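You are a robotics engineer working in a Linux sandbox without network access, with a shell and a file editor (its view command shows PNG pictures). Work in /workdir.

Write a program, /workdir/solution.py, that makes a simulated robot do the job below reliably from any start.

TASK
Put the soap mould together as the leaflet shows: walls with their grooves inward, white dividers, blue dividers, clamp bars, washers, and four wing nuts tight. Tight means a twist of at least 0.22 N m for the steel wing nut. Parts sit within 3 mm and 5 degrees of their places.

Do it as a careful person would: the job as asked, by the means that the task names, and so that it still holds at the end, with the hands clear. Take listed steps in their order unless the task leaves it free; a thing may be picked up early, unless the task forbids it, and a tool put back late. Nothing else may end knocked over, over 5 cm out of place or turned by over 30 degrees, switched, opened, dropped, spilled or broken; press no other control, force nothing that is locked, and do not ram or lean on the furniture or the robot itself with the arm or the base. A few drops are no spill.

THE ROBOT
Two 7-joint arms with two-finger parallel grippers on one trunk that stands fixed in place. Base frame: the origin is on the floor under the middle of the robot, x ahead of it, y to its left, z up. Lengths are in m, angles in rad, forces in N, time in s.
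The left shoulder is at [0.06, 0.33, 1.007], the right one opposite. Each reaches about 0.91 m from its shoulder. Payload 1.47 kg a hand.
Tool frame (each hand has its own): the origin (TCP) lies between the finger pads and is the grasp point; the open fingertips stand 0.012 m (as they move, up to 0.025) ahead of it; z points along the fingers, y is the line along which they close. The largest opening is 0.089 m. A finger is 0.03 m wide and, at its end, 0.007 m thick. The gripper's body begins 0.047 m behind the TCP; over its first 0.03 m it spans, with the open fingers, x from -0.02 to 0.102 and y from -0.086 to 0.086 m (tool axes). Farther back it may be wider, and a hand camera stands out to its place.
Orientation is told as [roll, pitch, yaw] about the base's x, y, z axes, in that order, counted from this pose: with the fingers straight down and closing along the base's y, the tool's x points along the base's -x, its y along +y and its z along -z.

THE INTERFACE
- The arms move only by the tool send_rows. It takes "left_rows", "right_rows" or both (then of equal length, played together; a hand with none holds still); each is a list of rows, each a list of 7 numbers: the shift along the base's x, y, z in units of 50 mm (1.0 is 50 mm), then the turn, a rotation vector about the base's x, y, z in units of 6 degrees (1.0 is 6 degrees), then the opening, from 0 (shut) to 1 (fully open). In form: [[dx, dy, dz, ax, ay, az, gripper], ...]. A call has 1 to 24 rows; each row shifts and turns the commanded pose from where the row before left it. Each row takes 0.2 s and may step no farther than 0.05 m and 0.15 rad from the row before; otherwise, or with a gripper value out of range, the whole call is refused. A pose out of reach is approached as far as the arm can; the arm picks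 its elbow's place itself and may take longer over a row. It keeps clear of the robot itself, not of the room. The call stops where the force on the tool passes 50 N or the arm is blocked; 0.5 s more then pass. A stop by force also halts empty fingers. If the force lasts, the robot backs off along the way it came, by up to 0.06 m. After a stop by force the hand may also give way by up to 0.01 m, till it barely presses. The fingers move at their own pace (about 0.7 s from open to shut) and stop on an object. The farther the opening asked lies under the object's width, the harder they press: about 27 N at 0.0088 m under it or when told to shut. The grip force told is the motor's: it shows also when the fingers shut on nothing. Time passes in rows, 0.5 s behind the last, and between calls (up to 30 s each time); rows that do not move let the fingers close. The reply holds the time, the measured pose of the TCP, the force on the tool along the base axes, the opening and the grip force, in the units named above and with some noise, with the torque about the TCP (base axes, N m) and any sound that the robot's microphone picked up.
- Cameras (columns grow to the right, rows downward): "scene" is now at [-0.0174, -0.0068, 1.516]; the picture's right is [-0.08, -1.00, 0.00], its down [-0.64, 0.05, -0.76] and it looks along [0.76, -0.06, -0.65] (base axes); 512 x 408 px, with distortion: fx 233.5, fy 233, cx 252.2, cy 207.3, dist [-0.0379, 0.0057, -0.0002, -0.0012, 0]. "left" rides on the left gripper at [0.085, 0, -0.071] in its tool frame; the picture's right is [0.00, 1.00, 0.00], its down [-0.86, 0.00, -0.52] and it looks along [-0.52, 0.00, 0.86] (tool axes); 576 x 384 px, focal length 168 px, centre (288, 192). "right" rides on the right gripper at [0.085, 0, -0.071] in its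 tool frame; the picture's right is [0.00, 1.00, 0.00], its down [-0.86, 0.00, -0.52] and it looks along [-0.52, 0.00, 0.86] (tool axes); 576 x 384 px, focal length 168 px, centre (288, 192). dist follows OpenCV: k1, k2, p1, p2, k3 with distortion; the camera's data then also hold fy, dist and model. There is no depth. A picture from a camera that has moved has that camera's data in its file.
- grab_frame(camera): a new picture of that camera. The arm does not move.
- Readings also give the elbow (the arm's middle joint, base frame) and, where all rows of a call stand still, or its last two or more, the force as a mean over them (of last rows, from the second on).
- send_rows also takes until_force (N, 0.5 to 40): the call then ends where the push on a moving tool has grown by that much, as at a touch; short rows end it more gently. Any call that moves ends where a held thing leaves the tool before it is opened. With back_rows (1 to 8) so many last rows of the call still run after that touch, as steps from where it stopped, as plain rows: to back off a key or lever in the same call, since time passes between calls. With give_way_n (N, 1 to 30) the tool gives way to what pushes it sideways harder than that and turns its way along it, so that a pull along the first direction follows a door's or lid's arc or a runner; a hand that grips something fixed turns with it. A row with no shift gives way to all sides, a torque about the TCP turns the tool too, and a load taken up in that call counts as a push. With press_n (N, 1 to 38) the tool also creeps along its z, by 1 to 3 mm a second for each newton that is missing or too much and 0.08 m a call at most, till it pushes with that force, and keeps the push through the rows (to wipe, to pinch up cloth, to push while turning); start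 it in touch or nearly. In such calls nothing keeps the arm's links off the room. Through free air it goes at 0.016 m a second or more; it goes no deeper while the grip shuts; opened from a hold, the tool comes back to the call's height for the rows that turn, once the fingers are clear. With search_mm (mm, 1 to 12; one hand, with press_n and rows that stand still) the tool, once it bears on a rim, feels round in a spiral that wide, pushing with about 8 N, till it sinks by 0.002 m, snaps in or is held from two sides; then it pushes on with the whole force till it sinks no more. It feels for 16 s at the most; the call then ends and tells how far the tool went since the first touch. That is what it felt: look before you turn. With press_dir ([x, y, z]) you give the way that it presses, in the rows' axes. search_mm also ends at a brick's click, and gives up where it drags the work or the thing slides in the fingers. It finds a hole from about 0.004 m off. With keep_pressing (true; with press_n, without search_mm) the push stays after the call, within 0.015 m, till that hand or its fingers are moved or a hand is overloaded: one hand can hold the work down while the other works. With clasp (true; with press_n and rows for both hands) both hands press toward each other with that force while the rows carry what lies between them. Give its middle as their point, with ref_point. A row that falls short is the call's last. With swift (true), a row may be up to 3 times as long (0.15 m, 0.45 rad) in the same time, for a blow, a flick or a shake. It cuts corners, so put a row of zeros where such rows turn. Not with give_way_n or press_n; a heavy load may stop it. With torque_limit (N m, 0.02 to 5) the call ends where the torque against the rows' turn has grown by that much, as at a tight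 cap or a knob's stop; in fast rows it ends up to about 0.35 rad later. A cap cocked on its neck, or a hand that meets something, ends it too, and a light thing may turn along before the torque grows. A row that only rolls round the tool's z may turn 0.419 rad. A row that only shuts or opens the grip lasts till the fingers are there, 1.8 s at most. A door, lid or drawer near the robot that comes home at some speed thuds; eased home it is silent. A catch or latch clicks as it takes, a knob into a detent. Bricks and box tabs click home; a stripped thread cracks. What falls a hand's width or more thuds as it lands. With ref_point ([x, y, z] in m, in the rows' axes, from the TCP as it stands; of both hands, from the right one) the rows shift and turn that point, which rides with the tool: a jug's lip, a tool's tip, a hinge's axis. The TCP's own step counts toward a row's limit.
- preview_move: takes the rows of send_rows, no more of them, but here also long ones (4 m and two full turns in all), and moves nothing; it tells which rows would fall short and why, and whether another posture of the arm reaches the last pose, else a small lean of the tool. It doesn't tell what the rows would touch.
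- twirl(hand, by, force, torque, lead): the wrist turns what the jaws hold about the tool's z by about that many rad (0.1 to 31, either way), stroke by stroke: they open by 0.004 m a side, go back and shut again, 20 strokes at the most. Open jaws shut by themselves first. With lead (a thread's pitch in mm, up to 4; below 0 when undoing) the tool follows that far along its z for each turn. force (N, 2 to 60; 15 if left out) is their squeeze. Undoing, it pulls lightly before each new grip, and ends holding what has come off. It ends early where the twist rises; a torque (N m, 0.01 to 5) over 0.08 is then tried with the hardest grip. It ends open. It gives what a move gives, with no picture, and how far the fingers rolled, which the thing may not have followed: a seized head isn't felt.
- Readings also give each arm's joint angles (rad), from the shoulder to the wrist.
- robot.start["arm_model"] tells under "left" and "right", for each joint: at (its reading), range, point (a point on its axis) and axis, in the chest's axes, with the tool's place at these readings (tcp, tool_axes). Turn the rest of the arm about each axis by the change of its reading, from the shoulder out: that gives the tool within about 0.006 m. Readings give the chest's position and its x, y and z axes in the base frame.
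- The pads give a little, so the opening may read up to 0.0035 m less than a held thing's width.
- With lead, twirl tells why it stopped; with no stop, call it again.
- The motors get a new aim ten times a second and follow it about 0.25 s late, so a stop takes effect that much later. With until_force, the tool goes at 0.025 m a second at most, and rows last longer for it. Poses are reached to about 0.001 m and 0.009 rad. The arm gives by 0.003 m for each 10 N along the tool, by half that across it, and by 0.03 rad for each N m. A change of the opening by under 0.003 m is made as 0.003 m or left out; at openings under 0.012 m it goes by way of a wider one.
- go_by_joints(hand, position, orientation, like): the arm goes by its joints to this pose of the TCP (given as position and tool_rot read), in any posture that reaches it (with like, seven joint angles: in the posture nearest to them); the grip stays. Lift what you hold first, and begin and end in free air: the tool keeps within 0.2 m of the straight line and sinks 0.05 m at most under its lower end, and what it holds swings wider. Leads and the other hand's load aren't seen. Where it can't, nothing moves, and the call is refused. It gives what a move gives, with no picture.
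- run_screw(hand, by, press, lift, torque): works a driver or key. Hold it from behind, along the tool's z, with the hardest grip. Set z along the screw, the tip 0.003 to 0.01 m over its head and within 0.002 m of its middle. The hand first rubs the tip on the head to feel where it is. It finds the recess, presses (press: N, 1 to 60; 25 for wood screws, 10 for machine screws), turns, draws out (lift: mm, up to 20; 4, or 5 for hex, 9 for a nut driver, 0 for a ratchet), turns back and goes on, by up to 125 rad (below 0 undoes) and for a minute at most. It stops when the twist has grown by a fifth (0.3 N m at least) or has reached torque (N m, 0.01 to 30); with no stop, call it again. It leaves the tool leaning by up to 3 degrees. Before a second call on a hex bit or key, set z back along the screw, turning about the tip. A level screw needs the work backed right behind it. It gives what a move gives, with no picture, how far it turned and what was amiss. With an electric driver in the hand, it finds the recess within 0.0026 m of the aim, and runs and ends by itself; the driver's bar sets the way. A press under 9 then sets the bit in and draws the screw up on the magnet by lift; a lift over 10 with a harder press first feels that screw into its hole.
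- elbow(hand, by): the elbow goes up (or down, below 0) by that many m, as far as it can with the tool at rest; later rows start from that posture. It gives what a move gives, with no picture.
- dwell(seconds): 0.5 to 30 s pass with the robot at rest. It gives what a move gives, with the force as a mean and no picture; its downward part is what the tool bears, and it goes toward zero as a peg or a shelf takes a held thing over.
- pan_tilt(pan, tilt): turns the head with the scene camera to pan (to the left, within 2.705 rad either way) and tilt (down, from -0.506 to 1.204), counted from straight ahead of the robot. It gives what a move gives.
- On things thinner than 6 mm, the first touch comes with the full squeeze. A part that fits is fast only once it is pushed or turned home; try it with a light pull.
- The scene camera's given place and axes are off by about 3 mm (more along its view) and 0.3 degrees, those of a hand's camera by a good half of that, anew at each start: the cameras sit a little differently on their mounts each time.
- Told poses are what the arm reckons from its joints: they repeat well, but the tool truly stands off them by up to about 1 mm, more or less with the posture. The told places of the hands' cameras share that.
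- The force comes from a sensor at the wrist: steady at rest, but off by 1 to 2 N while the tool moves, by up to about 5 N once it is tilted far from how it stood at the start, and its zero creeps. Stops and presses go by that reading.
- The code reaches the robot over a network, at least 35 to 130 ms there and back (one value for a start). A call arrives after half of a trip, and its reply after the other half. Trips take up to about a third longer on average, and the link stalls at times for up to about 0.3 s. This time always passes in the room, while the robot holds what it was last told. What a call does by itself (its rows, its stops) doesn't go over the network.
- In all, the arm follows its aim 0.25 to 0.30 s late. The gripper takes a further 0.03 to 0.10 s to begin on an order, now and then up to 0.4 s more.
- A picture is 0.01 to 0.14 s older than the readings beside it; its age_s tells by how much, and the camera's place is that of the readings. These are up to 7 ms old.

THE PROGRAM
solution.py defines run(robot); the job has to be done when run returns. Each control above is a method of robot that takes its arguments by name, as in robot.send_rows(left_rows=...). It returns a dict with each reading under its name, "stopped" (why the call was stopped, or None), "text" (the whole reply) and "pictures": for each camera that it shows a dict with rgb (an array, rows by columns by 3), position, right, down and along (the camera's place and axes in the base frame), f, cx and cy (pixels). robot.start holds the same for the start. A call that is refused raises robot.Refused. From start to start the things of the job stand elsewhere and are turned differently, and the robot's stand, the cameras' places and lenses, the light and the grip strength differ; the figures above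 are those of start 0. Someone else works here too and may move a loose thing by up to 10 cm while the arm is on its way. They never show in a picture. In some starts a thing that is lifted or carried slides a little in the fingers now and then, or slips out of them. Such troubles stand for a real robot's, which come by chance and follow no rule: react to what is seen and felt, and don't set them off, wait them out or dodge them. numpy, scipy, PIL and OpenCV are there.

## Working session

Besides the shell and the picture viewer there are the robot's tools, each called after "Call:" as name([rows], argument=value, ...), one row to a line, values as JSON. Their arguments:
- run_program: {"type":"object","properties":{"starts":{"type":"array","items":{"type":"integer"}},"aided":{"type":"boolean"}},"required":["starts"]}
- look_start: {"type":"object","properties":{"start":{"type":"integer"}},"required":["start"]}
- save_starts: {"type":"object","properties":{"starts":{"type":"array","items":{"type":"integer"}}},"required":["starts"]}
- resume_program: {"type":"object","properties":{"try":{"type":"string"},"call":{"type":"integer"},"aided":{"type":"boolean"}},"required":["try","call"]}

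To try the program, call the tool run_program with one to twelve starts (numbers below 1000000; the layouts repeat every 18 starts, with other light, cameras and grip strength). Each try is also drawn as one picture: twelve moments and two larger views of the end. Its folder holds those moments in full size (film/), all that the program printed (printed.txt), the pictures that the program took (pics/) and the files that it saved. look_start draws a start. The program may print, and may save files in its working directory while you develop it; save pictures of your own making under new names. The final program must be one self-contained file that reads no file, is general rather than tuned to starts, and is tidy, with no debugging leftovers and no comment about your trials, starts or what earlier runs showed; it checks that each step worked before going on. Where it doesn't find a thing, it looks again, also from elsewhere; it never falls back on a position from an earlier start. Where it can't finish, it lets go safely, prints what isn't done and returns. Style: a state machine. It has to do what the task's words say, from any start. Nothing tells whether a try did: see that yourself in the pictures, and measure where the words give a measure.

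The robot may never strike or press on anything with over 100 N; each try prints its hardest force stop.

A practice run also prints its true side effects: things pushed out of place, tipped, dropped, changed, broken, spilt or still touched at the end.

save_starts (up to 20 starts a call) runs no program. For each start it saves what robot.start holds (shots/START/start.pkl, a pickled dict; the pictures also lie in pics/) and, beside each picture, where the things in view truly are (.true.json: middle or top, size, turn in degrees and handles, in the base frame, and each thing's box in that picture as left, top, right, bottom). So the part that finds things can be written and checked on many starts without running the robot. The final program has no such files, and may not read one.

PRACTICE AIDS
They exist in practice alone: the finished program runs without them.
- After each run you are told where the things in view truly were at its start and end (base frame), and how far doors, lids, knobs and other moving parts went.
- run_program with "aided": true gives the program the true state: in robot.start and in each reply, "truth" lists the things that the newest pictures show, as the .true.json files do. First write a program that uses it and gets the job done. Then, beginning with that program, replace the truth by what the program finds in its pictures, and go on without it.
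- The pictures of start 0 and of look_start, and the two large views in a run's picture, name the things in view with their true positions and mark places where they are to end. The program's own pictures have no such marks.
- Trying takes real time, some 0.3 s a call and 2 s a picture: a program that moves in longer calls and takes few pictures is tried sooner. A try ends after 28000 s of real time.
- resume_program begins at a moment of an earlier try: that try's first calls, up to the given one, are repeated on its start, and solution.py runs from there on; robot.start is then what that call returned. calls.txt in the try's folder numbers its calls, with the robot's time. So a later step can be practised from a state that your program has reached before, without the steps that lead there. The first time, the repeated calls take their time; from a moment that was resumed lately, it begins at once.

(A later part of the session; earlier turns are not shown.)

```bash
cd /workdir && sed -n 361,720p src/70_job.py
```

```text
            self.plan, self.place = self.plan_parking(self.part, hands, grips(self.part.shape)), None
            self.setbacks += 1
        return self.pick

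    def plan_for(self, part, place):
        lift = place.entry - place.poses[0][2, 3] + (0.012 if part.shape.small else SAG)
        targets = [self.base @ pose for pose in place.poses]
        return plan_move(self.hands, grips(part.shape), part, targets, self.solids(without=part), lift)

    def take(self, plan):
        """Shut a hand on the chosen part, after a look at it from above and one from close by."""
        part, hand, grip, depth = self.part, plan.hand, plan.grip, HOLDS[self.part.shape][1]
        note("pick", part.shape.name, show(part.pose), hand.side, "grip", brief(grip), "to", show(plan.target), round(plan.cost, 1), plan.opening)  #DEV
        hand.opening = plan.width + 3 * FINGER_ROOM
        above = hand.within_reach(raised(part.pose @ grip, depth + 0.05))
        hand.travel(above, max(HAND_HEIGHT, above[2, 3]))
        self.sight_part(hand, part.pose)
        hand.opening = plan.opening
        hand.trim(raised(part.pose @ grip, depth + 8 * MM), 0.008)
        self.sight_part(hand, part.pose)
        if hand.trim(part.pose @ grip, 0.005, until_force=5):
            raise Trouble(f"the fingers met something at the {part.shape.name}")
        self.shut(plan)
        centred = hand.pose @ inverse(grip)
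        along = apply(inverse(centred), part.pose[:3, 3])[0]
        part.pose = flat(*centred[:2, 3], part.pose[2, 3], heading(centred)) @ flat(along, 0, 0)
        self.held = inverse(hand.pose) @ part.pose

    def shut(self, plan):
        plan.hand.grip(0.0)
        note("  gripped", round(plan.hand.width, 4), brief(inverse(self.part.pose @ plan.grip) @ plan.hand.pose), plan.hand.force)  #DEV
        if not plan.hand.holds(plan.width):
            raise Trouble(f"the fingers did not get the {self.part.shape.name}")
        self.hand, self.plan, self.held = plan.hand, plan, inverse(plan.hand.pose) @ self.part.pose

    def lift(self, by):
        hand, self.refuge = self.hand, self.part.pose
        low = raised(hand.aim, 0.02)
        if follow({hand: hand.path(low, 0.005, spin=0.0) + hand.path(hand.within_reach(raised(hand.aim, by)), 0.015, spin=0.0, start=low)}):
            raise Trouble(f"the {self.part.shape.name} did not come up")

    def pick(self):
        self.use(self.plan.hand)
        self.take(self.plan)
        self.loose.remove(self.part)
        self.lift(LIFT)
        return self.insert if self.place else self.set_aside

    def carry(self, pose):
        """Bring the held part to a pose in free air."""
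        goal = pose @ inverse(self.held)
        self.hand.travel(goal, FREE_AIR + goal[2, 3] - pose[2, 3], 0.03)
        self.feel_held()

    def feel_held(self):
        if not self.hand.holds(self.plan.width):
            raise Trouble(f"the {self.part.shape.name} slipped out of the fingers")

    def let_go(self):
        self.hand.grip(self.plan.opening)
        self.part.pose, self.held = self.hand.pose @ self.held, None
        self.hand.rise()
        self.hand.opening = 0.06

    def set_down(self, pose):
        hand = self.hand
        self.carry(raised(pose, 0.045))
        stopped = hand.trim(raised(pose, -4 * MM) @ inverse(self.held), 0.004, until_force=9)
        note("  set down", stopped, brief(inverse(pose) @ hand.pose @ self.held), hand.force)  #DEV
        self.let_go()

    def set_aside(self):
        self.set_down(self.plan.target)
        self.sight_part(self.hand, self.plan.target)
        self.loose.append(self.part)
        self.part = None
        return self.survey if self.setbacks else self.clear_way

    def true_place(self, nominal):
        """A place's pose, moved to suit the grooves as the walls really stand."""
        wall = {SHORT_WALL: LONG_WALL, WHITE_DIVIDER: SHORT_WALL, BLUE_DIVIDER: LONG_WALL}.get(self.place.shape)
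        if not wall:
            return nominal
        ends = []
        for end in apply(nominal, [(side * self.place.shape.size[0] / 2, 0, 0) for side in (-1, 1)]):
            mate = min((place for place in self.places if place.shape is wall), key=lambda place: np.linalg.norm(place.seat[:3, 3] - end))
            ends.append(apply(mate.seat @ inverse(mate.poses[0]), end))
        span = ends[1] - ends[0]
        return flat(*(ends[0] + span / 2), np.arctan2(span[1], span[0]))

    def insert(self):
        """Line the held part up over its place."""
        hand, part, place = self.hand, self.part, self.place
        if part.shape is NUT:
            nominal = min(place.poses, key=lambda pose: abs(hand.wrist_angle(self.base @ pose @ inverse(self.held)) - 305 * DEG))
        else:
            nominal = min(place.poses, key=lambda pose: abs(wrap(heading(self.base @ pose) - heading(self.plan.target))))
        self.carry(raised(self.base @ nominal, place.entry - nominal[2, 3] + (0.012 if part.shape.small else SAG)))
        self.sight_mould([hand.look()], [(part.shape, hand.pose @ self.held)])
        self.target, self.tries = self.true_place(nominal), 0
        return self.start_thread if part.shape is NUT else self.lower

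    def touch_down(self, height, step, force):
        """Lower the held part toward a height over its place; after a miss, a little to one side. Returns the height reached."""
        hand, place = self.hand, self.base @ self.target
        if self.tries == len(FEEL_AROUND):
            raise Trouble(f"the {self.place.name} does not go in")
        goal = place @ flat(*FEEL_AROUND[self.tries], height) @ inverse(self.held)
        if self.tries:
            hand.shift(5 * MM * UP)
        hand.move(frame((*goal[:2, 3], hand.aim[2, 3]), goal[:3, :3]))
        note("  hover", brief(inverse(place) @ hand.pose @ self.held), hand.force)  #DEV
        stopped = hand.trim(goal, step, until_force=force)
        note("  down", stopped, brief(inverse(place) @ hand.pose @ self.held), hand.force)  #DEV
        self.tries += 1
        self.feel_held()
        return (hand.pose @ self.held)[2, 3] - place[2, 3]

    def lower(self):
        """Lower the part in. It is home if it stops well under the rims that it could have landed on."""
        if self.touch_down(-2.5 * MM, 0.003, 7) > min(0.023, 0.62 * (self.place.entry - self.target[2, 3])):
            return self.lower
        self.hand.look()  #DEV
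        self.let_go()
        return self.check

    def check(self):
        """See from two sides that the part sits in its place."""
        x, y, _ = apply(self.base, 0.6 * self.target[:3, 3])
        views = [self.hand.look_from(overhead(x + 0.02 + aside, y + aside, 0.99, 15 * DEG)) for aside in (-0.035, 0.035)]
        self.sight_mould(views, [(self.place.shape, self.base @ self.target)])
        if not self.is_seated(views, self.place, self.target):
            raise Trouble(f"the {self.place.name} does not sit right")
        for place in self.places:       # the parts shift in their play as others go in
            if place.seat is not None and not place.shape.small and place is not self.place:
                self.is_seated(views, place, place.seat)
        self.target, self.setbacks = None, 0
        return self.choose

    # ----- states: a wing nut

    def start_thread(self):
        """Set the nut on its stud, turn it under a light push, and try it with a light pull."""
        hand, place = self.hand, self.place
        height = self.touch_down(4 * MM, 0.0015, 3)
        if 9.7 * MM < height < 11.8 * MM and self.tries < 4:     # it stands on the stud's end
            return self.start_thread
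        hand.spin(90 * DEG - hand.wrist_angle(hand.aim), 0.3, press_n=4)
        before = hand.position[2]
        note("  turned", brief(inverse(self.base @ self.target) @ hand.pose @ self.held), hand.force)  #DEV
        hand.shift(8 * MM * UP, 0.001, until_force=7)
        note("  pulled", brief(inverse(self.base @ self.target) @ hand.pose @ self.held), hand.force)  #DEV
        hand.aim = hand.pose
        if hand.position[2] - before > 2.5 * MM:
            return self.start_thread
        hand.grip(CLEAR_OF_WINGS)
        self.held, place.seat, place.hand = None, self.target, hand
        hand.aim = hand.pose
        hand.trim(tool(apply(self.base @ self.target, (FINGERTIP + 3.5 * MM) * UP), tool_yaw(hand.aim)), 0.003)
        return self.turn_nut

    def return_to_nut(self):
        place, hand = self.place, self.use(self.place.hand)
        hand.opening = CLEAR_OF_WINGS
        self.sight_mould([hand.look_from(raised(self.base @ place.hold, 0.035))])
        if hand.trim(self.base @ place.hold, 0.005, until_force=5):
            raise Trouble(f"the fingers met something at the {place.name}")
        self.target = place.seat
        return self.tighten if place.tightenings else self.turn_nut

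    def grip_nut(self):
        """Shut the jaws on the nut's hub, after turning back half a turn if the wrist nears its end."""
        hand, place = self.hand, self.place
        if hand.wrist_angle(hand.aim) < 125 * DEG:
            if hand.opening < CLEAR_OF_WINGS:
                hand.grip(CLEAR_OF_WINGS)
            hand.spin(np.pi, 0.4)
        if hand.opening:
            hand.grip(0.0)
        if not hand.holds(HOLDS[NUT][0]):
            raise Trouble(f"the fingers did not get the {place.name}")

    def twist_nut(self, angle, swing, **stops):
        hand, place = self.hand, self.place
        before = hand.wrist_angle(hand.pose)
        stopped = hand.spin(-angle, swing, **stops)
        place.turned += before - hand.wrist_angle(hand.pose)
        place.hold = inverse(self.base) @ hand.aim
        return stopped

    def turn_nut(self):
        """Run the nut down by one stroke."""
        if self.place.turned > 12 * 2 * np.pi:
            raise Trouble(f"the {self.place.name} does not tighten")
        self.grip_nut()
        seated = self.twist_nut(self.hand.wrist_angle(self.hand.aim) - 90 * DEG, 0.14, torque_limit=0.16)
        return self.tighten if seated else self.turn_nut

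    def tighten(self):
        """Turn the nut on in small steps until the twist that it takes is well over the one asked."""
        hand, place = self.hand, self.place
        self.grip_nut()
        while hand.wrist_angle(hand.aim) > 60 * DEG:
            self.twist_nut(3 * DEG, 0.02)
            note("   twist", place.name, hand.reading("ft_torque")[2], round(place.turned / DEG), round(hand.width, 4))  #DEV
            if hand.twist_holds(TIGHT):
                if place.turned < 4 * 2 * np.pi:
                    raise Trouble(f"the {place.name} jams before it is down")
                place.tightenings += 1
                hand.grip(CLEAR_OF_WINGS)
                hand.rise(0.04)
                self.target, self.setbacks = None, 0
                return self.choose
        return self.turn_nut

    # ----- states: a part that has fallen

    def surroundings(self):
        return self.solids() + [(RACK_SLOT, pose) for _, pose in self.rack]

    def seek_fallen(self):
        """Find the part, however it lies, in the survey's pictures and then from close by."""
        part, solids, colour = self.part, self.surroundings(), self.part.shape.colours[0]
        clues = [Clues(view, colour, solids) for view in self.views]
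        last = flat(*part.pose[:2, 3], TABLE + 0.04, heading(part.pose))
        _, centre = locate(clues, part.shape, solids, unexplained(clues, last) + [last], 3)
        hand = self.use(self.left if centre[1, 3] > 0 else self.right)
        hand.opening = FULL_OPENING
        views = [hand.look_from(overhead(centre[0, 3] + x, centre[1, 3] + y, 1.0))
                 for x, y in ((-0.09, -0.06), (0.01, -0.1), (0.07, 0), (0.01, 0.1), (-0.09, 0.06))]
        score, centre = locate([Clues(view, colour, solids) for view in views], part.shape, solids, [centre], 6)
        note("fallen", part.shape.name, round(score, 2), show(centre), centre[:3, 2])  #DEV
        fallen_note(self, views, centre)  #DEV
        if score < 0.4:
            raise Trouble(f"one {part.shape.name} is not to be seen")
        part.pose, self.place = resting(part.shape, centre), None
        self.plan = plan_rescue(hand, part, solids)
        self.setbacks += 1
        return self.lift_fallen if self.plan else self.drag

    def drag(self):
        """Draw the part into the open, under the tips of the shut fingers."""
        hand, way = self.hand, plan_drag(self.hand, self.part, self.surroundings())
        if not way:
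            raise Trouble(f"the {self.part.shape.name} lies where it can't be taken")
        pose, shift = way
        note("drag", show(pose), shift * 1000)  #DEV
        hand.opening = 0.0
        hand.travel(hand.within_reach(raised(pose, HAND_HEIGHT - pose[2, 3])), HAND_HEIGHT)
        if not hand.trim(raised(pose, 0.03), 0.005, until_force=3):
            hand.trim(raised(pose, -8 * MM), 0.002, until_force=3)
        note("  touched", brief(inverse(pose) @ hand.pose))  #DEV
        if hand.position[2] > pose[2, 3] + 0.015:
            raise Trouble(f"the fingers met something over the {self.part.shape.name}")
        hand.shift(shift, 0.004, press_n=4, press_dir=[0, 0, -1], until_force=15)
        hand.aim, self.part.pose = hand.pose, frame(shift) @ self.part.pose
        hand.rise()
        return self.recover

    def lift_fallen(self):
        """Take the part as it lies. The fingers feel for what it lies on, and back off by as much as they grow in shutting."""
        part, plan, hand = self.part, self.plan, self.hand
        pose, hand.opening = part.pose @ plan.grip, plan.opening
        note("rescue", show(part.pose), part.pose[:3, 2], "grip", brief(plan.grip), round(plan.cost), plan.width, round(plan.opening, 4))  #DEV
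        before = pose @ frame((0, 0, -RUN_IN))
        hand.travel(hand.within_reach(raised(before, max(0.025, HAND_HEIGHT + 0.01 - before[2, 3]))), HAND_HEIGHT + 0.01)
        growth = fingertip(plan.width) - fingertip(plan.opening)
        if not hand.trim(before, 0.005, until_force=4):
            hand.trim(pose @ frame((0, 0, growth + 2.5 * MM)), 0.002, until_force=4)
        note("  reached", brief(inverse(pose) @ hand.pose))  #DEV
        if np.linalg.norm(hand.position - pose[:3, 3]) > 0.01:
            raise Trouble(f"the fingers met something at the fallen {part.shape.name}")
        hand.trim(hand.aim @ frame((0, 0, -growth - 0.3 * MM)), 0.002)
        self.shut(plan)
        self.lift(max(0.03, FREE_AIR - apply(part.pose, box_corners(*part.shape.boxes[0]))[:, 2].min()))
        self.feel_held()
        if plan.width != part.shape.size[1]:
            return self.hand_over
        plan.target = self.refuge = self.plan_parking(Part(part.shape, None), [hand], [(0, inverse(self.held))]).target
        return self.set_aside

    def hand_over(self):
        """Turn the part upright in the air, and let the other hand take it by its top edge."""
        part, giver, taker, grip = self.part, self.hand, self.other(self.hand), inverse(self.held)
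        spot = np.array([0.52, -0.06 * giver.outward, 0.95])
        x, y, _ = spot - SHOULDER[giver.side]
        upright = flat(0, 0, 0, np.arctan2(y, x) - np.arctan2(grip[1, 2], grip[0, 2]))
        giver.travel(frame(spot, (upright @ rolled(-np.sign(grip[1, 2]) * np.pi / 2) @ grip)[:3, :3]), spot[2], 0.03)
        if giver.move(frame(spot, (upright @ grip)[:3, :3]), swing=0.1, spin=0.0):
            raise Trouble(f"the {part.shape.name} was not turned upright")
        self.feel_held()
        pose = giver.pose @ self.held
        part.pose = flat(*pose[:3, 3], heading(pose))
        ways = [(cost, way) for cost, way in grips(part.shape) if way[2, 2] < -0.999 and abs(way[0, 3] - grip[0, 3]) > HANDS_APART]
        taker.untwist()
        self.take(self.plan_parking(part, [taker], ways))
        self.refuge = self.plan.target
        note("  forces", giver.force, taker.force)  #DEV
        giver.retreat()
        giver.stand_by()
        return self.set_aside

    # ----- states: the end, and setbacks

    def push_back(self):
        """Slide the finished mould back to where its base stood."""
        if np.linalg.norm(self.base[:2, 3] - self.home[:2, 3]) < 0.025:
            return None
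        stations, _, room = plan_way(self.home, [self.base], self.fixed_outlines(), [])
        note("way back", [show(pose) for pose in stations], round(room, 4))  #DEV
        self.slide(stations[-2::-1])
        return self.push_back

    def recover(self):
        """Lift the hands clear, put down what is still held and look at everything afresh."""
        if self.held is not None and not self.hand.holds(self.plan.width):
            self.part.pose, self.held = self.hand.pose @ self.held, None
        for hand in self.hands:
            if self.held is None or hand is not self.hand:
                hand.retreat()
        if self.held is not None:
            self.target = None
            self.other(self.hand).stand_by()
            self.hand.point_down()
            self.set_down(self.refuge)
        return self.survey

    def finish(self):
        """Let go of anything held, take the hands away and tell what is not done."""
        if self.held is not None:
            with contextlib.suppress(Trouble):
                self.hand.point_down()
                self.hand.shift((TABLE - (self.hand.pose @ self.held)[2, 3]) * UP, 0.005, until_force=4)
        for hand in self.hands:
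            with contextlib.suppress(Trouble):
                if hand.opening == 0 or hand.aim[2, 3] < HAND_HEIGHT:
                    hand.retreat()
                hand.stand_by()
        undone = [place.name for place in self.places if not place.done]
        print("Not done: " + ", ".join(undone) + "." if undone else "The mould is together and its four wing nuts are tight.")


def run(robot):
    Job(robot).run()
```

```bash
cd /workdir && cat src/40_view.py src/50_find.py
```

```text
# --------------------------------------------------------------------------- pictures

# One finger's outline in the hand camera, (pixels from the middle column, row), for four openings.
FINGER_OUTLINES = {
    0.000: [(0, 209), (10, 209), (23, 229), (37, 268), (78, 306), (142, 323), (160, 384), (0, 384), (0, 290), (0, 235)],
    0.040: [(33, 209), (44, 209), (57, 229), (84, 268), (130, 304), (188, 330), (228, 384), (38, 384), (34, 290), (28, 235)],
    0.062: [(48, 213), (61, 213), (73, 230), (102, 268), (150, 302), (195, 333), (252, 384), (75, 384), (55, 296), (44, 240)],
    0.089: [(75, 221), (87, 221), (97, 232), (124, 268), (170, 300), (218, 335), (262, 384), (110, 384), (88, 312), (66, 251)]}
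HAND_OUTLINE = [(0, 316), (115, 316), (170, 340), (225, 384), (0, 384)]


def hand_mask(opening, shape, margin=5):
    outlines = np.array(list(FINGER_OUTLINES.values()), float)
    finger = np.apply_along_axis(lambda values: np.interp(opening, list(FINGER_OUTLINES), values), 0, outlines)
    mask = np.zeros(shape, np.uint8)
    for corners, side in itertools.product((finger, np.array(HAND_OUTLINE)), (1, -1)):
        cv2.fillPoly(mask, [np.int32(corners * (side, 1) + (shape[1] / 2, 0))], 1)
    return cv2.dilate(mask, np.ones((2 * margin + 1,) * 2, np.uint8)) > 0


class View:
    """A picture of a hand camera, with the camera's place."""

    def __init__(self, picture, opening, side, correction):
        self.side = side
        self.image = cv2.GaussianBlur(np.asarray(picture["rgb"], np.float32), (0, 0), 0.5)
        axes = np.array([picture["right"], picture["down"], picture["along"]]).T
        self.told = frame(picture["position"], Rotation.from_matrix(axes).as_matrix())
        self.pose = self.told @ correction
        self.focal, self.centre = picture["f"], np.array([picture["cx"], picture["cy"]]) - 0.5
        self.clear = np.float32(~hand_mask(opening, self.image.shape[:2]))
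        self.clear[:2], self.clear[-2:], self.clear[:, :2], self.clear[:, -2:] = 0, 0, 0, 0

    def project(self, points):
        local = apply(inverse(self.pose), points)
        return local[..., :2] / np.maximum(local[..., 2:], 1e-4) * self.focal + self.centre

    def sample(self, pixels, image=None):
        """The image's values at a table of pixels."""
        pixels = np.clip(pixels, -9, 9999).astype(np.float32)
        return cv2.remap(self.image if image is None else image, pixels[..., 0], pixels[..., 1], cv2.INTER_LINEAR)

    def sees(self, points, solids):
        """Which points lie neither behind the hand nor behind one of the (shape, pose) solids."""
        seen = self.sample(self.project(points)[None], self.clear)[0] > 0.99
        for shape, pose in solids:
            into = inverse(pose)
            ends = apply(into, points)
            rays = apply(into, self.pose[:3, 3]) - ends
            rays /= np.linalg.norm(rays, axis=1, keepdims=True)
            rays[np.abs(rays) < 1e-9] = 1e-9
            for middle, size in shape.boxes:
                reach = size / 2 + (1.0 * MM, 1.0 * MM, 0.0)
                near, far = (middle - reach - ends) / rays, (middle + reach - ends) / rays
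                enter, leave = np.minimum(near, far).max(axis=1), np.maximum(near, far).min(axis=1)
                seen &= (leave < enter) | (leave < 2 * MM)
        return seen


# --------------------------------------------------------------------------- fitting a shape to edges

PROFILE_STEP = 0.25
GOOD_FIT = 0.5
RESTING = np.array([4 * MM, 4 * MM, 0, 0, 0, 3 * DEG])      # how far a pose may be off, in the part's own axes


def nudge(change):
    return frame(change[:3], turn(change[3:]))


class Rim:
    """A shape's visible rim points in one view, and the edge strength across the rim at each."""

    def __init__(self, view, shape, pose, solids, reach):
        if shape is WASHER:     # so dark that only its silhouette shows: the top's far half and the foot's near half
            facing = np.sum(shape.outward * (apply(inverse(pose), view.pose[:3, 3]) - shape.points), axis=1) > 0
            shown = facing == (shape.points[:, 2] == 0)
        else:
            shown, solids = True, [*solids, (shape, pose)]
        self.index = np.flatnonzero(shown & view.sees(apply(pose, shape.points), solids))
        points, outward = shape.points[self.index], shape.outward[self.index]
        self.offsets = np.arange(-reach, reach + 0.01, PROFILE_STEP)
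        self.strength, self.slope, self.hue = np.zeros((0, len(self.offsets))), np.zeros((0, 6)), np.zeros(0)
        if not len(points):
            return

        def moved(by):
            return (view.project(apply(pose, points + 1e-5 * by)) - self.pixels) / 1e-5

        self.pixels = view.project(apply(pose, points))
        normal = moved(np.cross(UP, outward))[:, ::-1] * (1, -1)
        normal *= np.sign(np.sum(normal * moved(outward), axis=1, keepdims=True)) / np.linalg.norm(normal, axis=1, keepdims=True)
        gradient = np.stack([np.sum(normal * moved(axis), axis=1) for axis in np.eye(3)], axis=1)
        self.normal, self.slope = normal, np.hstack([gradient, np.cross(points, gradient)])

        def colours(offsets):
            return view.sample(self.pixels[:, None] + offsets[None, :, None] * normal[:, None])

        own = view.sample(view.project(apply(pose, points - 2 * MM * outward))[None])[0]
        self.hue = np.zeros(len(own))
        for tone in np.unique(shape.tones[self.index]):
            group = shape.tones[self.index] == tone
            self.hue[group] = likeness(own[group], shape.colours[tone])
            own[group] = 0 if shape is WASHER else np.median(own[group], axis=0)
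        inner = np.linalg.norm(colours(self.offsets - 1.5) - own[:, None], axis=2)
        outer = np.linalg.norm(colours(self.offsets + 1.5) - own[:, None], axis=2)
        self.contrast = np.linalg.norm(colours(self.offsets + 0.6) - colours(self.offsets - 0.6), axis=2)
        leaves_face = np.clip(0.5 + (outer - inner) / (outer + inner + 10), 0, 1)
        self.strength = leaves_face * self.contrast / (self.contrast + 15)

    def edges(self, spread):
        """Each point's offset to its likeliest edge, in pixels, and how sure that edge is."""
        if not len(self.strength):
            return np.zeros(0), np.zeros(0)
        before, here, after = self.contrast[:, :-2], self.contrast[:, 1:-1], self.contrast[:, 2:]
        merit = ((here >= before) & (here > after)) * self.strength[:, 1:-1]
        best = np.argmax(merit * np.exp(-0.5 * (self.offsets[1:-1] / spread) ** 2), axis=1)
        pick = (np.arange(len(best)), best)
        bend = np.minimum(before[pick] + after[pick] - 2 * here[pick], -1e-6)
        fraction = np.clip(0.5 * (before[pick] - after[pick]) / bend, -0.5, 0.5)
        return self.offsets[best + 1] + fraction * PROFILE_STEP, merit[pick]


def best_shift(rims, slack):
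    """Search the level shifts and turns within the slack for the one that meets most edges."""
    slope, strength = np.vstack([rim.slope for rim in rims]), np.vstack([rim.strength for rim in rims])
    steps = np.linspace(-1, 1, 11)
    trials = np.array([(x, y, 0, 0, 0, yaw) for x in steps for y in steps for yaw in steps])
    scores = -0.01 * np.sum(trials ** 2, axis=1)
    strength = np.pad(ndimage.gaussian_filter1d(strength, 2, axis=1), ((0, 0), (1, 1)))
    for direction in (slope[:, 0] ** 2 > slope[:, 1] ** 2, slope[:, 0] ** 2 <= slope[:, 1] ** 2):
        columns = np.rint((trials * slack) @ slope[direction].T / PROFILE_STEP).astype(int) + strength.shape[1] // 2
        found = strength[np.flatnonzero(direction), np.clip(columns, 0, strength.shape[1] - 1)]
        scores += found.sum(axis=1) / (direction.sum() + 0.1 * len(slope) + 1)
    return trials[np.argmax(scores)] * slack


class Fit:
    """A shape's pose as its rims show it. quality: the share of the visible rim that lies on edges."""

    def __init__(self, views, shape, pose, solids=(), slack=RESTING, search=True):
        def look(reach):
            return [Rim(view, shape, pose, solids, reach) for view in views]

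        guess, free = pose, slack > 0
        if search:
            pose = pose @ nudge(best_shift(look(10), slack))
        for spread in (2.0, 1.2, 0.8, 0.6, 0.6):
            self.rims = look(4)
            offsets, sureness = np.hstack([rim.edges(spread) for rim in self.rims])
            slope = np.vstack([rim.slope for rim in self.rims])[:, free]
            weights = sureness / (1 + (offsets / spread) ** 2) ** 2
            drift = np.r_[apply(inverse(guess), pose[:3, 3]), guess[:3, :3].T @ rotation_between(guess, pose)]
            information = slope.T @ (weights[:, None] * slope) + np.diag(slack[free] ** -2)
            change = np.zeros(6)
            change[free] = np.linalg.solve(information, slope.T @ (weights * offsets) - drift[free] / slack[free] ** 2)
            pose = pose @ nudge(change)
        on_edge = (np.abs(offsets) < 0.9) & (sureness > 0.25) & (np.hstack([rim.hue for rim in self.rims]) > 0.3)
        index = np.hstack([rim.index for rim in self.rims])
        endwise = np.abs(shape.outward[index, 0]) > 0.7
        self.pose, self.count = pose, len(offsets)
        groups = [index >= 0] if shape.small else [endwise, ~endwise]
        self.shares = [on_edge[group].sum() / (group.sum() + 1) for group in groups]
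        self.cover = len(np.unique(index)) / min(len(shape.points), 300)
        self.merit = np.mean(self.shares) * min(1.0, 0.5 + self.cover)
        self.good = self.merit > GOOD_FIT
        self.doubt = np.zeros(6)
        self.doubt[free] = np.sqrt(np.diag(np.linalg.inv(information)))


# --------------------------------------------------------------------------- finding parts

def likeness(pixels, colour):
    """How well pixels agree with a colour's name, from 0 to 1."""
    red, green, blue = np.moveaxis(pixels + 4, -1, 0)
    most, least = np.maximum(np.maximum(red, green), blue), np.minimum(np.minimum(red, green), blue)

    def ramp(value, none, full):
        return np.clip((value - none) / (full - none), 0, 1)

    if colour == "wood":
        return ramp(red / green, 1.0, 1.06) * ramp(red / blue, 1.35, 1.6) * ramp(most, 20, 40)
    if colour == "green":
        return ramp(green / red, 1.02, 1.10) * ramp(green / blue, 0.95, 1.05)
    if colour == "blue":
        return ramp(blue / red, 1.15, 1.4) * ramp(blue / green, 0.95, 1.1)
    if colour == "black":
        return ramp(green, 130, 95)
    if colour == "white":
        return ramp(most, 35, 75) * ramp(red / blue, 1.8, 1.5) * ramp(red / blue, 0.8, 0.9) * ramp(green / red, 1.2, 1.1)
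    return ramp(most, 30, 60) * ramp(most / least, 1.45, 1.3) * ramp(green / red, 1.2, 1.1)      # steel


def level_grid(low, high, z, cell):
    xs, ys = np.arange(low[0], high[0], cell), np.arange(low[1], high[1], cell)
    return np.stack([*np.meshgrid(xs, ys), np.full((len(ys), len(xs)), z)], axis=-1)


def level_maps(views, grid, colours):
    """The views laid over one level: the edges (as doubled angles) and the likeness to each colour."""
    edges, likenesses, total = 0.0, 0.0, 0.0
    for view in views:
        pixels = view.project(grid)
        image = view.sample(pixels)
        weight = cv2.erode(view.sample(pixels, view.clear), np.ones((3, 3))) / np.sum((grid - view.pose[:3, 3]) ** 2, axis=-1)
        tensor = np.sum((cv2.Sobel(image, -1, 1, 0) + 1j * cv2.Sobel(image, -1, 0, 1)) ** 2, axis=-1)
        edges = edges + weight * tensor / (np.abs(tensor) + 90 ** 2)
        likenesses = likenesses + weight * np.array([likeness(image, colour) for colour in colours])
        total = total + weight
    return edges / (total + 1), likenesses / (total + 1)


def stamp_mean(image, offsets, weights):
    """At each cell, the weighted mean of the image at the given offsets from it."""
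    cells = np.rint(offsets[:, :2]).astype(int)
    half = np.abs(cells).max(axis=0)
    kernel = np.zeros(2 * half[::-1] + 1, np.float32)
    np.add.at(kernel, (cells[:, 1] + half[1], cells[:, 0] + half[0]), weights / len(cells))
    return cv2.filter2D(np.float32(image), -1, kernel, borderType=cv2.BORDER_CONSTANT)


def candidates(views, shape, z, low, high, count):
    """The likeliest poses of a shape that stands at height z with its middle between two corners."""
    reach = np.hypot(*shape.size[:2]) / 2
    cell = (2.5 if shape.size[0] * shape.size[1] > 0.005 else 1.5) * MM
    grid = level_grid(np.subtract(low, reach), np.add(high, reach), z + np.median(shape.points[:, 2]), cell)
    edges, likenesses = level_maps(views, grid, shape.colours)
    edges = ndimage.gaussian_filter(edges, 0.7)
    best, best_yaw = np.zeros(grid.shape[:2]), np.zeros(grid.shape[:2])
    for yaw in np.arange(0, np.pi, 2.3 * cell / reach if reach > 0.03 else np.pi / 3):
        points, outward = shape.points @ turn(UP * yaw).T, shape.outward @ turn(UP * yaw).T
        doubled = (outward[:, 0] + 1j * outward[:, 1]) ** 2
        score = stamp_mean(edges.real, points / cell, doubled.real) + stamp_mean(edges.imag, points / cell, doubled.imag)
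        for tone, image in enumerate(likenesses):
            inside = (points - 2 * MM * outward)[shape.tones == tone]
            score *= stamp_mean(image, inside / cell, np.ones(len(inside)))
        best_yaw[score > best] = yaw
        best = np.maximum(best, score)
    best *= np.all((grid[..., :2] >= low) & (grid[..., :2] <= high), axis=-1)
    peaks = np.argwhere((best == ndimage.maximum_filter(best, 9)) & (best > 0.04))
    peaks = sorted(map(tuple, peaks), key=lambda peak: -best[peak])[:count]
    return [flat(*grid[peak][:2], z, best_yaw[peak]) for peak in peaks]


def along_wings(views, pose):
    """A nut's pose, turned so that its x lies along the bright crests of the wings."""
    yaws = np.arange(-90, 90, 4) * DEG
    crests = np.array([apply(pose @ flat(0, 0, 0, yaw), WING_CRESTS) for yaw in yaws])
    shine = 0.0
    for view in views:
        pixels = view.project(crests)
        colours = view.sample(pixels)
        shine = shine + (likeness(colours, "steel") * colours.min(axis=-1) * view.sample(pixels, view.clear)).sum(axis=1)
    return pose @ flat(0, 0, 0, yaws[np.argmax(ndimage.gaussian_filter1d(shine, 1.5, mode="wrap"))])


def corners(shape, pose, margin=0.0):
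    return apply(pose, [(x, y, 0) for x, y in rectangle(*(shape.size[:2] + 2 * margin))])[:, :2]


def gap(first, second):
    """The distance between two convex outlines across the side that parts them best; below 0 if they overlap."""
    sides = np.vstack([np.roll(outline, -1, axis=0) - outline for outline in (first, second)])
    normals = sides[:, ::-1] * (1, -1) / np.linalg.norm(sides, axis=1, keepdims=True)
    one, other = first @ normals.T, second @ normals.T
    return np.max(np.maximum(one.min(axis=0) - other.max(axis=0), other.min(axis=0) - one.max(axis=0)))


def find(views, shape, guesses, count, solids):
    """The best fits, up to count, of parts of this shape that stand free of the known solids."""
    fits = []
    for pose in guesses:
        ways = [along_wings(views, pose) if shape is NUT else pose]
        if shape in (LONG_WALL, SHORT_WALL):
            ways.append(pose @ flat(0, 0, 0, np.pi))
        fits += [Fit(views, shape, way, solids) for way in ways]
    found = []
    for fit in sorted(fits, key=lambda fit: -fit.merit):
        taken = [(shape, other.pose) for other in found] + [
            (other, pose) for other, pose in solids if pose[2, 3] + other.size[2] > fit.pose[2, 3] + 2 * MM]
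        if fit.good and all(gap(corners(shape, fit.pose, -1.5 * MM), corners(*solid, -1.5 * MM)) > 0 for solid in taken):
            found.append(fit)
    return found[:count]


def green_map(views, low, high, cell):
    """Where the bare table shows in at least one view."""
    grid = level_grid(low, high, TABLE, cell)
    green = [likeness(view.sample(pixels), "green") * view.sample(pixels, view.clear)
             for view in views for pixels in [view.project(grid)]]
    return grid, np.max(green, axis=0) > 0.5


def calibrate(views, base):
    """The error in a camera's told place, from views of the base with the hand turned every way."""
    slack = np.array([0.01, 0.01, 1e-6, 1e-6, 1e-6, 0.05, 0.003, 0.003, 0.003, 0.004, 0.004, 0.004])
    error = np.zeros(6)
    for spread in (5, 4, 3, 2, 1.2, 0.8, 0.6, 0.6):
        information, pull, hits = np.diag(slack ** -2), np.r_[np.zeros(6), -error / slack[6:] ** 2], []
        for view in views:
            view.pose = view.told @ nudge(error)
            rim = Rim(view, BASE, base, [], max(4, 2 * spread))
            offsets, sureness = rim.edges(spread)
            seen_from = inverse(base) @ view.pose
            axes, place = seen_from[:3, :3], seen_from[:3, 3]
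            transfer = np.block([[axes, np.cross(place, axes.T).T], [np.zeros((3, 3)), axes]])
            slope, weights = np.hstack([rim.slope, -rim.slope @ transfer]), sureness / (1 + (offsets / spread) ** 2) ** 2
            information += slope.T @ (weights[:, None] * slope)
            pull += slope.T @ (weights * offsets)
            hits += list((np.abs(offsets) < 0.7) & (sureness > 0.25))
        change = np.linalg.solve(information, pull)
        base, error = base @ nudge(change[:6]), error + change[6:]
    return nudge(error), np.mean(hits)
```

```bash
cd /workdir && cat dev/hooks.py dev/drop.py mkdrop lg build.py; cat dev/tools.py; ls runs | tail -20; ls /tmp/*.py
```

```text
import pickle, base64, time as _time
_LOG = open("log.txt", "w"); _STATE = {}; _TRUTH = {}
_now = [0.0, 0]
def note(*a):
    print(f"[{_now[1]} {_now[0]:.0f}s]", *[np.round(x * 1.0, 2).tolist() if isinstance(x, np.ndarray) else x for x in a], file=_LOG, flush=True)
def show(p): return f"({p[0,3]*1000:.1f},{p[1,3]*1000:.1f},{p[2,3]*1000:.1f} {heading(p)/DEG:.2f})"
def brief(p):
    r = Rotation.from_matrix(p[:3, :3]).as_rotvec() / DEG
    return f"<{p[0,3]*1000:.1f},{p[1,3]*1000:.1f},{p[2,3]*1000:.1f} r {r[0]:.1f},{r[1]:.1f},{r[2]:.2f}>"
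def about(f): return f" m={f.merit:.2f} n={f.count}"
_TR = open("trace.txt", "w")
def trace(link, control, arguments, reply):
    _now[:] = reply.get("time", _now[0]), link.count
    print(link.count, control, {k: (len(v) if "rows" in k and isinstance(v, list) else v) for k, v in arguments.items()}, "=>", reply["text"].replace("\n", " | "), file=_TR, flush=True)
    if reply.get("truth") and control == "grab_frame":
        _TRUTH[link.count] = reply["truth"], {k: v for k, v in link.readings.items() if k not in ("pictures", "truth", "text")}
        pickle.dump(_TRUTH, open("truth.pkl", "wb"))
    if reply.get("stopped") and "until_force" not in arguments: note("  stop:", reply["stopped"])
    for line in reply["text"].split("\n"):
        if "sound" in line.lower() or "heard" in line.lower(): note("  ", line)
_SHAPES = {s.name: s for s in (BASE, LONG_WALL, SHORT_WALL, WHITE_DIVIDER, BLUE_DIVIDER, BAR, WASHER, NUT, BOARD, RACK_SLOT)}
def _pack(job, x):
    if isinstance(x, Shape): return ("@shape", x.name)
    if isinstance(x, Hand): return ("@hand", x.side)
    if isinstance(x, Place): return ("@place", job.places.index(x))
    if isinstance(x, Part): return ("@loose", job.loose.index(x)) if x in job.loose else ("@part", _pack(job, vars(x)))
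    if isinstance(x, Plan): return ("@plan", _pack(job, vars(x)))
    if isinstance(x, dict): return {k: _pack(job, v) for k, v in x.items()}
    if isinstance(x, list): return [_pack(job, v) for v in x]
    if isinstance(x, tuple): return ("@tuple", [_pack(job, v) for v in x])
    return x
def _unpack(job, x):
    if isinstance(x, tuple) and x and isinstance(x[0], str) and x[0][:1] == "@":
        if x[0] == "@shape": return _SHAPES[x[1]]
        if x[0] == "@tuple": return tuple(_unpack(job, x[1]))
        if x[0] == "@hand": return getattr(job, x[1])
        if x[0] == "@place": return job.places[x[1]]
        if x[0] == "@loose": return job.loose[x[1]]
        o = object.__new__(Part if x[0] == "@part" else Plan); vars(o).update(_unpack(job, x[1])); return o
    if isinstance(x, dict): return {k: _unpack(job, v) for k, v in x.items()}
    if isinstance(x, list): return [_unpack(job, v) for v in x]
    return x
def checkpoint(job, state):
    note("STATE", state.__name__)
    if state.__name__ == "turn_nut" and job.place.turned > 0: return
    s = dict(state=state.__name__, loose=[_pack(job, vars(p)) for p in job.loose],
             places=[_pack(job, {k: v for k, v in vars(p).items() if k not in ("shape", "poses", "entry", "name")}) for p in job.places],
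             hands=[{k: v for k, v in vars(h).items() if k != "link"} for h in job.hands],
             rest=_pack(job, {k: v for k, v in vars(job).items() if k not in ("link", "left", "right", "hands", "places", "loose", "views")}))
    _STATE[job.link.count] = pickle.dumps(s)
    pickle.dump(_STATE, open("states.pkl", "wb"))
def restore(job):
    if not RESUME: return None
    s = pickle.loads(base64.b64decode(RESUME))
    job.loose = [Part(**_unpack(job, p)) for p in s["loose"]]
    for p, v in zip(job.places, s["places"]): vars(p).update(_unpack(job, v))
    for h, v in zip(job.hands, s["hands"]): vars(h).update(v)
    vars(job).update(_unpack(job, s["rest"]))
    for h in job.hands:
        if LATE: h.aim, h.opening = h.pose, h.width
    return getattr(job, RESUME_STATE or s["state"])

_FALLEN = {}
def fallen_note(job, views, centre):
    shape = job.part.shape
    T = _TRUTH.get(job.link.count, ([],))[0]
    size = shape.size[0]
    near = min((t for t in T if abs(t["size"][0] - size) < 0.002 and abs(t["size"][1] - shape.size[1]) < 0.002), key=lambda t: np.linalg.norm(np.subtract(t["centre"], centre[:3, 3])), default=None)
    if near: note("   truth err", (centre[:3, 3] - near["centre"]) * 1000, "yaw", near["yaw"], "tilt", near["tilt"], "mine", round(np.arccos(centre[2, 2]) / DEG))
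    _FALLEN[job.link.count] = dict(shape=shape.name, centre=centre, truth=near, solids=[(s.name, p) for s, p in job.surroundings()], side=job.hand.side)
    pickle.dump(_FALLEN, open("fallen.pkl", "wb"))
# dev only: lets go of the carried part at a random point of its way, DROPS times, then stops after the part is seated
_R = np.random.default_rng(SEED)
_n = [0]
_insert = Job.insert
def _drop_insert(self):
    if _n[0] >= DROPS or self.part.shape.small:
        if self.part.shape.small or _n[0] >= DROPS + 1: raise SystemExit
        _n[0] += 1
        return _insert(self)
    if _skip[0]:
        _skip[0] = False
        return _insert(self)
    _n[0] += 1; _skip[0] = bool(SKIP)
    hand, place = self.hand, self.place
    nominal = min(place.poses, key=lambda pose: abs(wrap(heading(self.base @ pose) - heading(self.plan.target))))
    pose = raised(self.base @ nominal, place.entry - nominal[2, 3] + SAG)
    goal = pose @ inverse(self.held)
    path = hand.arch(goal, FREE_AIR + goal[2, 3] - pose[2, 3], 0.03)
    k = int(_R.integers(0, len(path) - 1))
    rows = hand.rows(path[:k + 3])
    for row in rows[k:]: row[6] = (self.plan.width + 0.012) / FULL_OPENING
    note("DROP", _n[0], self.part.shape.name, "row", k, "of", len(path), show(path[k]))
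    for first in range(0, len(rows), 24):
        self.link.call("send_rows", **{hand.side + "_rows": rows[first:first + 24]})
    hand.aim, hand.opening = hand.pose, self.plan.width + 0.012
    self.setbacks = 0
    raise Trouble("dropped on purpose")
_skip = [False]
_drop_insert.__name__ = "insert"
Job.insert = _drop_insert
def run(robot):
    try: Job(robot).run()
    except SystemExit: pass
#!/bin/bash
# mkdrop SEED DROPS SKIP [run call state]
(echo "SEED,DROPS,SKIP=$1,$2,$3"; cat dev/drop.py) > /tmp/extra.py; shift 3; python build.py dev /tmp/extra.py "$@"
#!/bin/bash
# lg RUN [tail]
grep -v ' pic \|found\|STATE' runs/$1*/log.txt | sed 's/stopped in row \([0-9]*\) ([a-z]* hand): the force on the tool changed by as much as was asked; the commanded pose now lies on the row.s line, as far along as the tool got/touch@\1/' | cut -c1-${W:-200} | tail -${2:-60}
"""build.py final | build.py dev [extra.py] [run_folder call [state]]"""
import sys,glob,pickle,base64,re
src=''.join(open(f).read() for f in sorted(glob.glob('/workdir/src/*.py')))
a=sys.argv[1:]
if a[0]=='final':
    src=''.join(l for l in src.splitlines(True) if '#DEV' not in l)
else:
    a=a[1:]; extra=''
    if a and a[0].endswith('.py'): extra=open(a.pop(0)).read()
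    res,call,state,late=None,0,None,False
    if a:
        call=int(a[1]); S=pickle.load(open(a[0]+'/states.pkl','rb')); key=max(k for k in S if k<=call); late=key!=call; res=base64.b64encode(S[key]).decode(); state=a[2] if len(a)>2 else None
    src+=open('/workdir/dev/hooks.py').read()+f'\nRESUME={res!r}\nCALL0={call}\nRESUME_STATE={state!r}\nLATE={late}\n'+extra
open('/workdir/solution.py','w').write(src); compile(src,'solution.py','exec'); print(len(src.splitlines()),'lines')
import glob,pickle,json,os,sys
_src=''.join(open(f).read() for f in sorted(glob.glob('/workdir/src/*.py')))
exec(compile(_src,'src','exec'),globals())
np.set_printoptions(precision=2,suppress=True,linewidth=180)
SH={'mould base':'BASE','long mould wall':'LONG_WALL','short mould wall':'SHORT_WALL','long white divider':'WHITE_DIVIDER','short blue divider':'BLUE_DIVIDER','clamp bar':'BAR','thick washer':'WASHER'}
def truth(start):
    T={}
    for f in glob.glob(f'/workdir/shots/{start%18}/pics/*.true.json'):
        for t in json.load(open(f))['things']: T[(t['name'],tuple(t['centre']))]=t
    return [(globals()[SH[t['name']]],flat(*t['centre'][:2],t['foot_top_z'][0],t['yaw']*DEG)) for t in T.values() if SH.get(t['name']) in globals()]
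def overlay(view,items,scale=3,solids=(),crop=None,gamma=0.75):
    im=np.uint8(255*(np.clip(view.image,0,255)[...,::-1]/255)**gamma)
    im=cv2.resize(im,None,fx=scale,fy=scale,interpolation=cv2.INTER_CUBIC)
    for shape,pose in items:
        P=apply(pose,shape.points); seen=view.sees(P,[s for s in solids if s[1] is not pose])
        for uv in view.project(P[seen]) if seen.any() else []:
            cv2.circle(im,tuple(np.int32(np.round(((uv+0.5)*scale-0.5)*8))),8,(255,0,255),-1,cv2.LINE_AA,3)
    if crop: im=im[crop[1]*scale:crop[3]*scale,crop[0]*scale:crop[2]*scale]
    return im
def show(pose): return f'({pose[0,3]*1000:.1f},{pose[1,3]*1000:.1f},{pose[2,3]*1000:.1f} yaw {heading(pose)/DEG:.2f} tilt {np.arccos(min(1,pose[2,2]))/DEG:.2f})'
def tile(ims,cols):
    H=max(i.shape[0] for i in ims); W=max(i.shape[1] for i in ims)
    ims=[cv2.copyMakeBorder(i,0,H-i.shape[0],0,W-i.shape[1],0) for i in ims]
    while len(ims)%cols: ims.append(np.zeros_like(ims[0]))
    return np.vstack([np.hstack(ims[i:i+cols]) for i in range(0,len(ims),cols)])
CALL0=0
def note(*a): print(*a)
def trace(*a): pass
def brief(p):
    r = Rotation.from_matrix(p[:3, :3]).as_rotvec() / DEG
    return f"<{p[0,3]*1000:.1f},{p[1,3]*1000:.1f},{p[2,3]*1000:.1f} r {r[0]:.1f},{r[1]:.1f},{r[2]:.2f}>"
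def about(f): return f" m={f.merit:.2f} n={f.count}"
def run_pics(run):
    import re
    return [(int(m[1]),m[2],float(m[3])) for m in re.finditer(r'pic (\d+) (\w+) ([-\d.e]+)',open(run+'/log.txt').read())]
def run_state(run,call=None):
    S=pickle.load(open(run+'/states.pkl','rb')); k=max(c for c in S if call is None or c<=call)
    return pickle.loads(S[k])
def run_file(run,call):
    files=sorted((f for f in glob.glob(f'{run}/pics/*.png') if not os.path.basename(f).startswith('000')),key=lambda f:int(os.path.basename(f).split('_')[0]))
    P=run_pics(run); files=files[-len(P):]
    return files[[n for n,_,_ in P].index(call)]
def run_view(run,call,calibrated=True):
    for n,side,w in run_pics(run):
        if n==call:
            f=run_file(run,call); assert side in f
            p=json.load(open(f[:-3]+'json')); p['rgb']=cv2.imread(f)[...,::-1]
            C=run_state(run)['hands'][side=='right']['correction'] if calibrated else np.eye(4)
            return View(p,w,side,C)
def job_at(run,call):
    S=run_state(run,call); J=object.__new__(Job); J.places=leaflet()
    SS={s.name:s for s in (BASE, LONG_WALL, SHORT_WALL, WHITE_DIVIDER, BLUE_DIVIDER, BAR, WASHER, NUT, BOARD, RACK_SLOT)}
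    for p,v in zip(J.places,S['places']): vars(p).update(v)
    J.loose=[Part(SS[p['shape'][1]],p['pose']) for p in S['loose']]
    vars(J).update({k:v for k,v in S['rest'].items() if isinstance(v,(np.ndarray,int,float))})
    return J
def marks(view,fit,shape,scale=3,crop=None,gamma=0.75):
    im=overlay(view,[],scale,gamma=gamma)
    for r in fit.rims[:1]:
        o,s=r.edges(0.6)
        for uv,a,b,h in zip(r.pixels,o,s,r.hue):
            c=(0,255,0) if abs(a)<0.9 and b>0.25 and h>0.3 else (255,0,0) if h<=0.3 else (0,0,255)
            cv2.circle(im,tuple(np.int32(np.round(((uv+0.5)*scale-0.5)*8))),12,c,-1,cv2.LINE_AA,3)
    if crop: im=im[crop[1]*scale:crop[3]*scale,crop[0]*scale:crop[2]*scale]
    return im
def run_truth(run): return pickle.load(open(run+'/truth.pkl','rb'))
def hand_pose(readings,side):
    return frame(readings[side+'_position'],Rotation.from_euler('xyz',readings[side+'_tool_rot']).as_matrix()@POINTING_DOWN)
def fallen_note(*a): pass
019_start51
019_start52
019_start53
020_start54
020_start55
020_start56
020_start57
020_start58
020_start59
020_start60
020_start61
020_start62
020_start63
020_start64
020_start65
021_start57
022_start57
023_start57
024_start0
025_start66
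/tmp/a.py
/tmp/cases.py
/tmp/col.py
/tmp/d1.py
/tmp/downs.py
/tmp/e.py
/tmp/extra.py
/tmp/h.py
/tmp/inhand.py
/tmp/l1.py
/tmp/l2.py
/tmp/lat.py
/tmp/lat2.py
/tmp/lf.py
/tmp/pl.py
/tmp/pl2.py
/tmp/reg.py
/tmp/tr.py
/tmp/v.py
/tmp/v1.py
/tmp/v2.py
/tmp/v3.py
```

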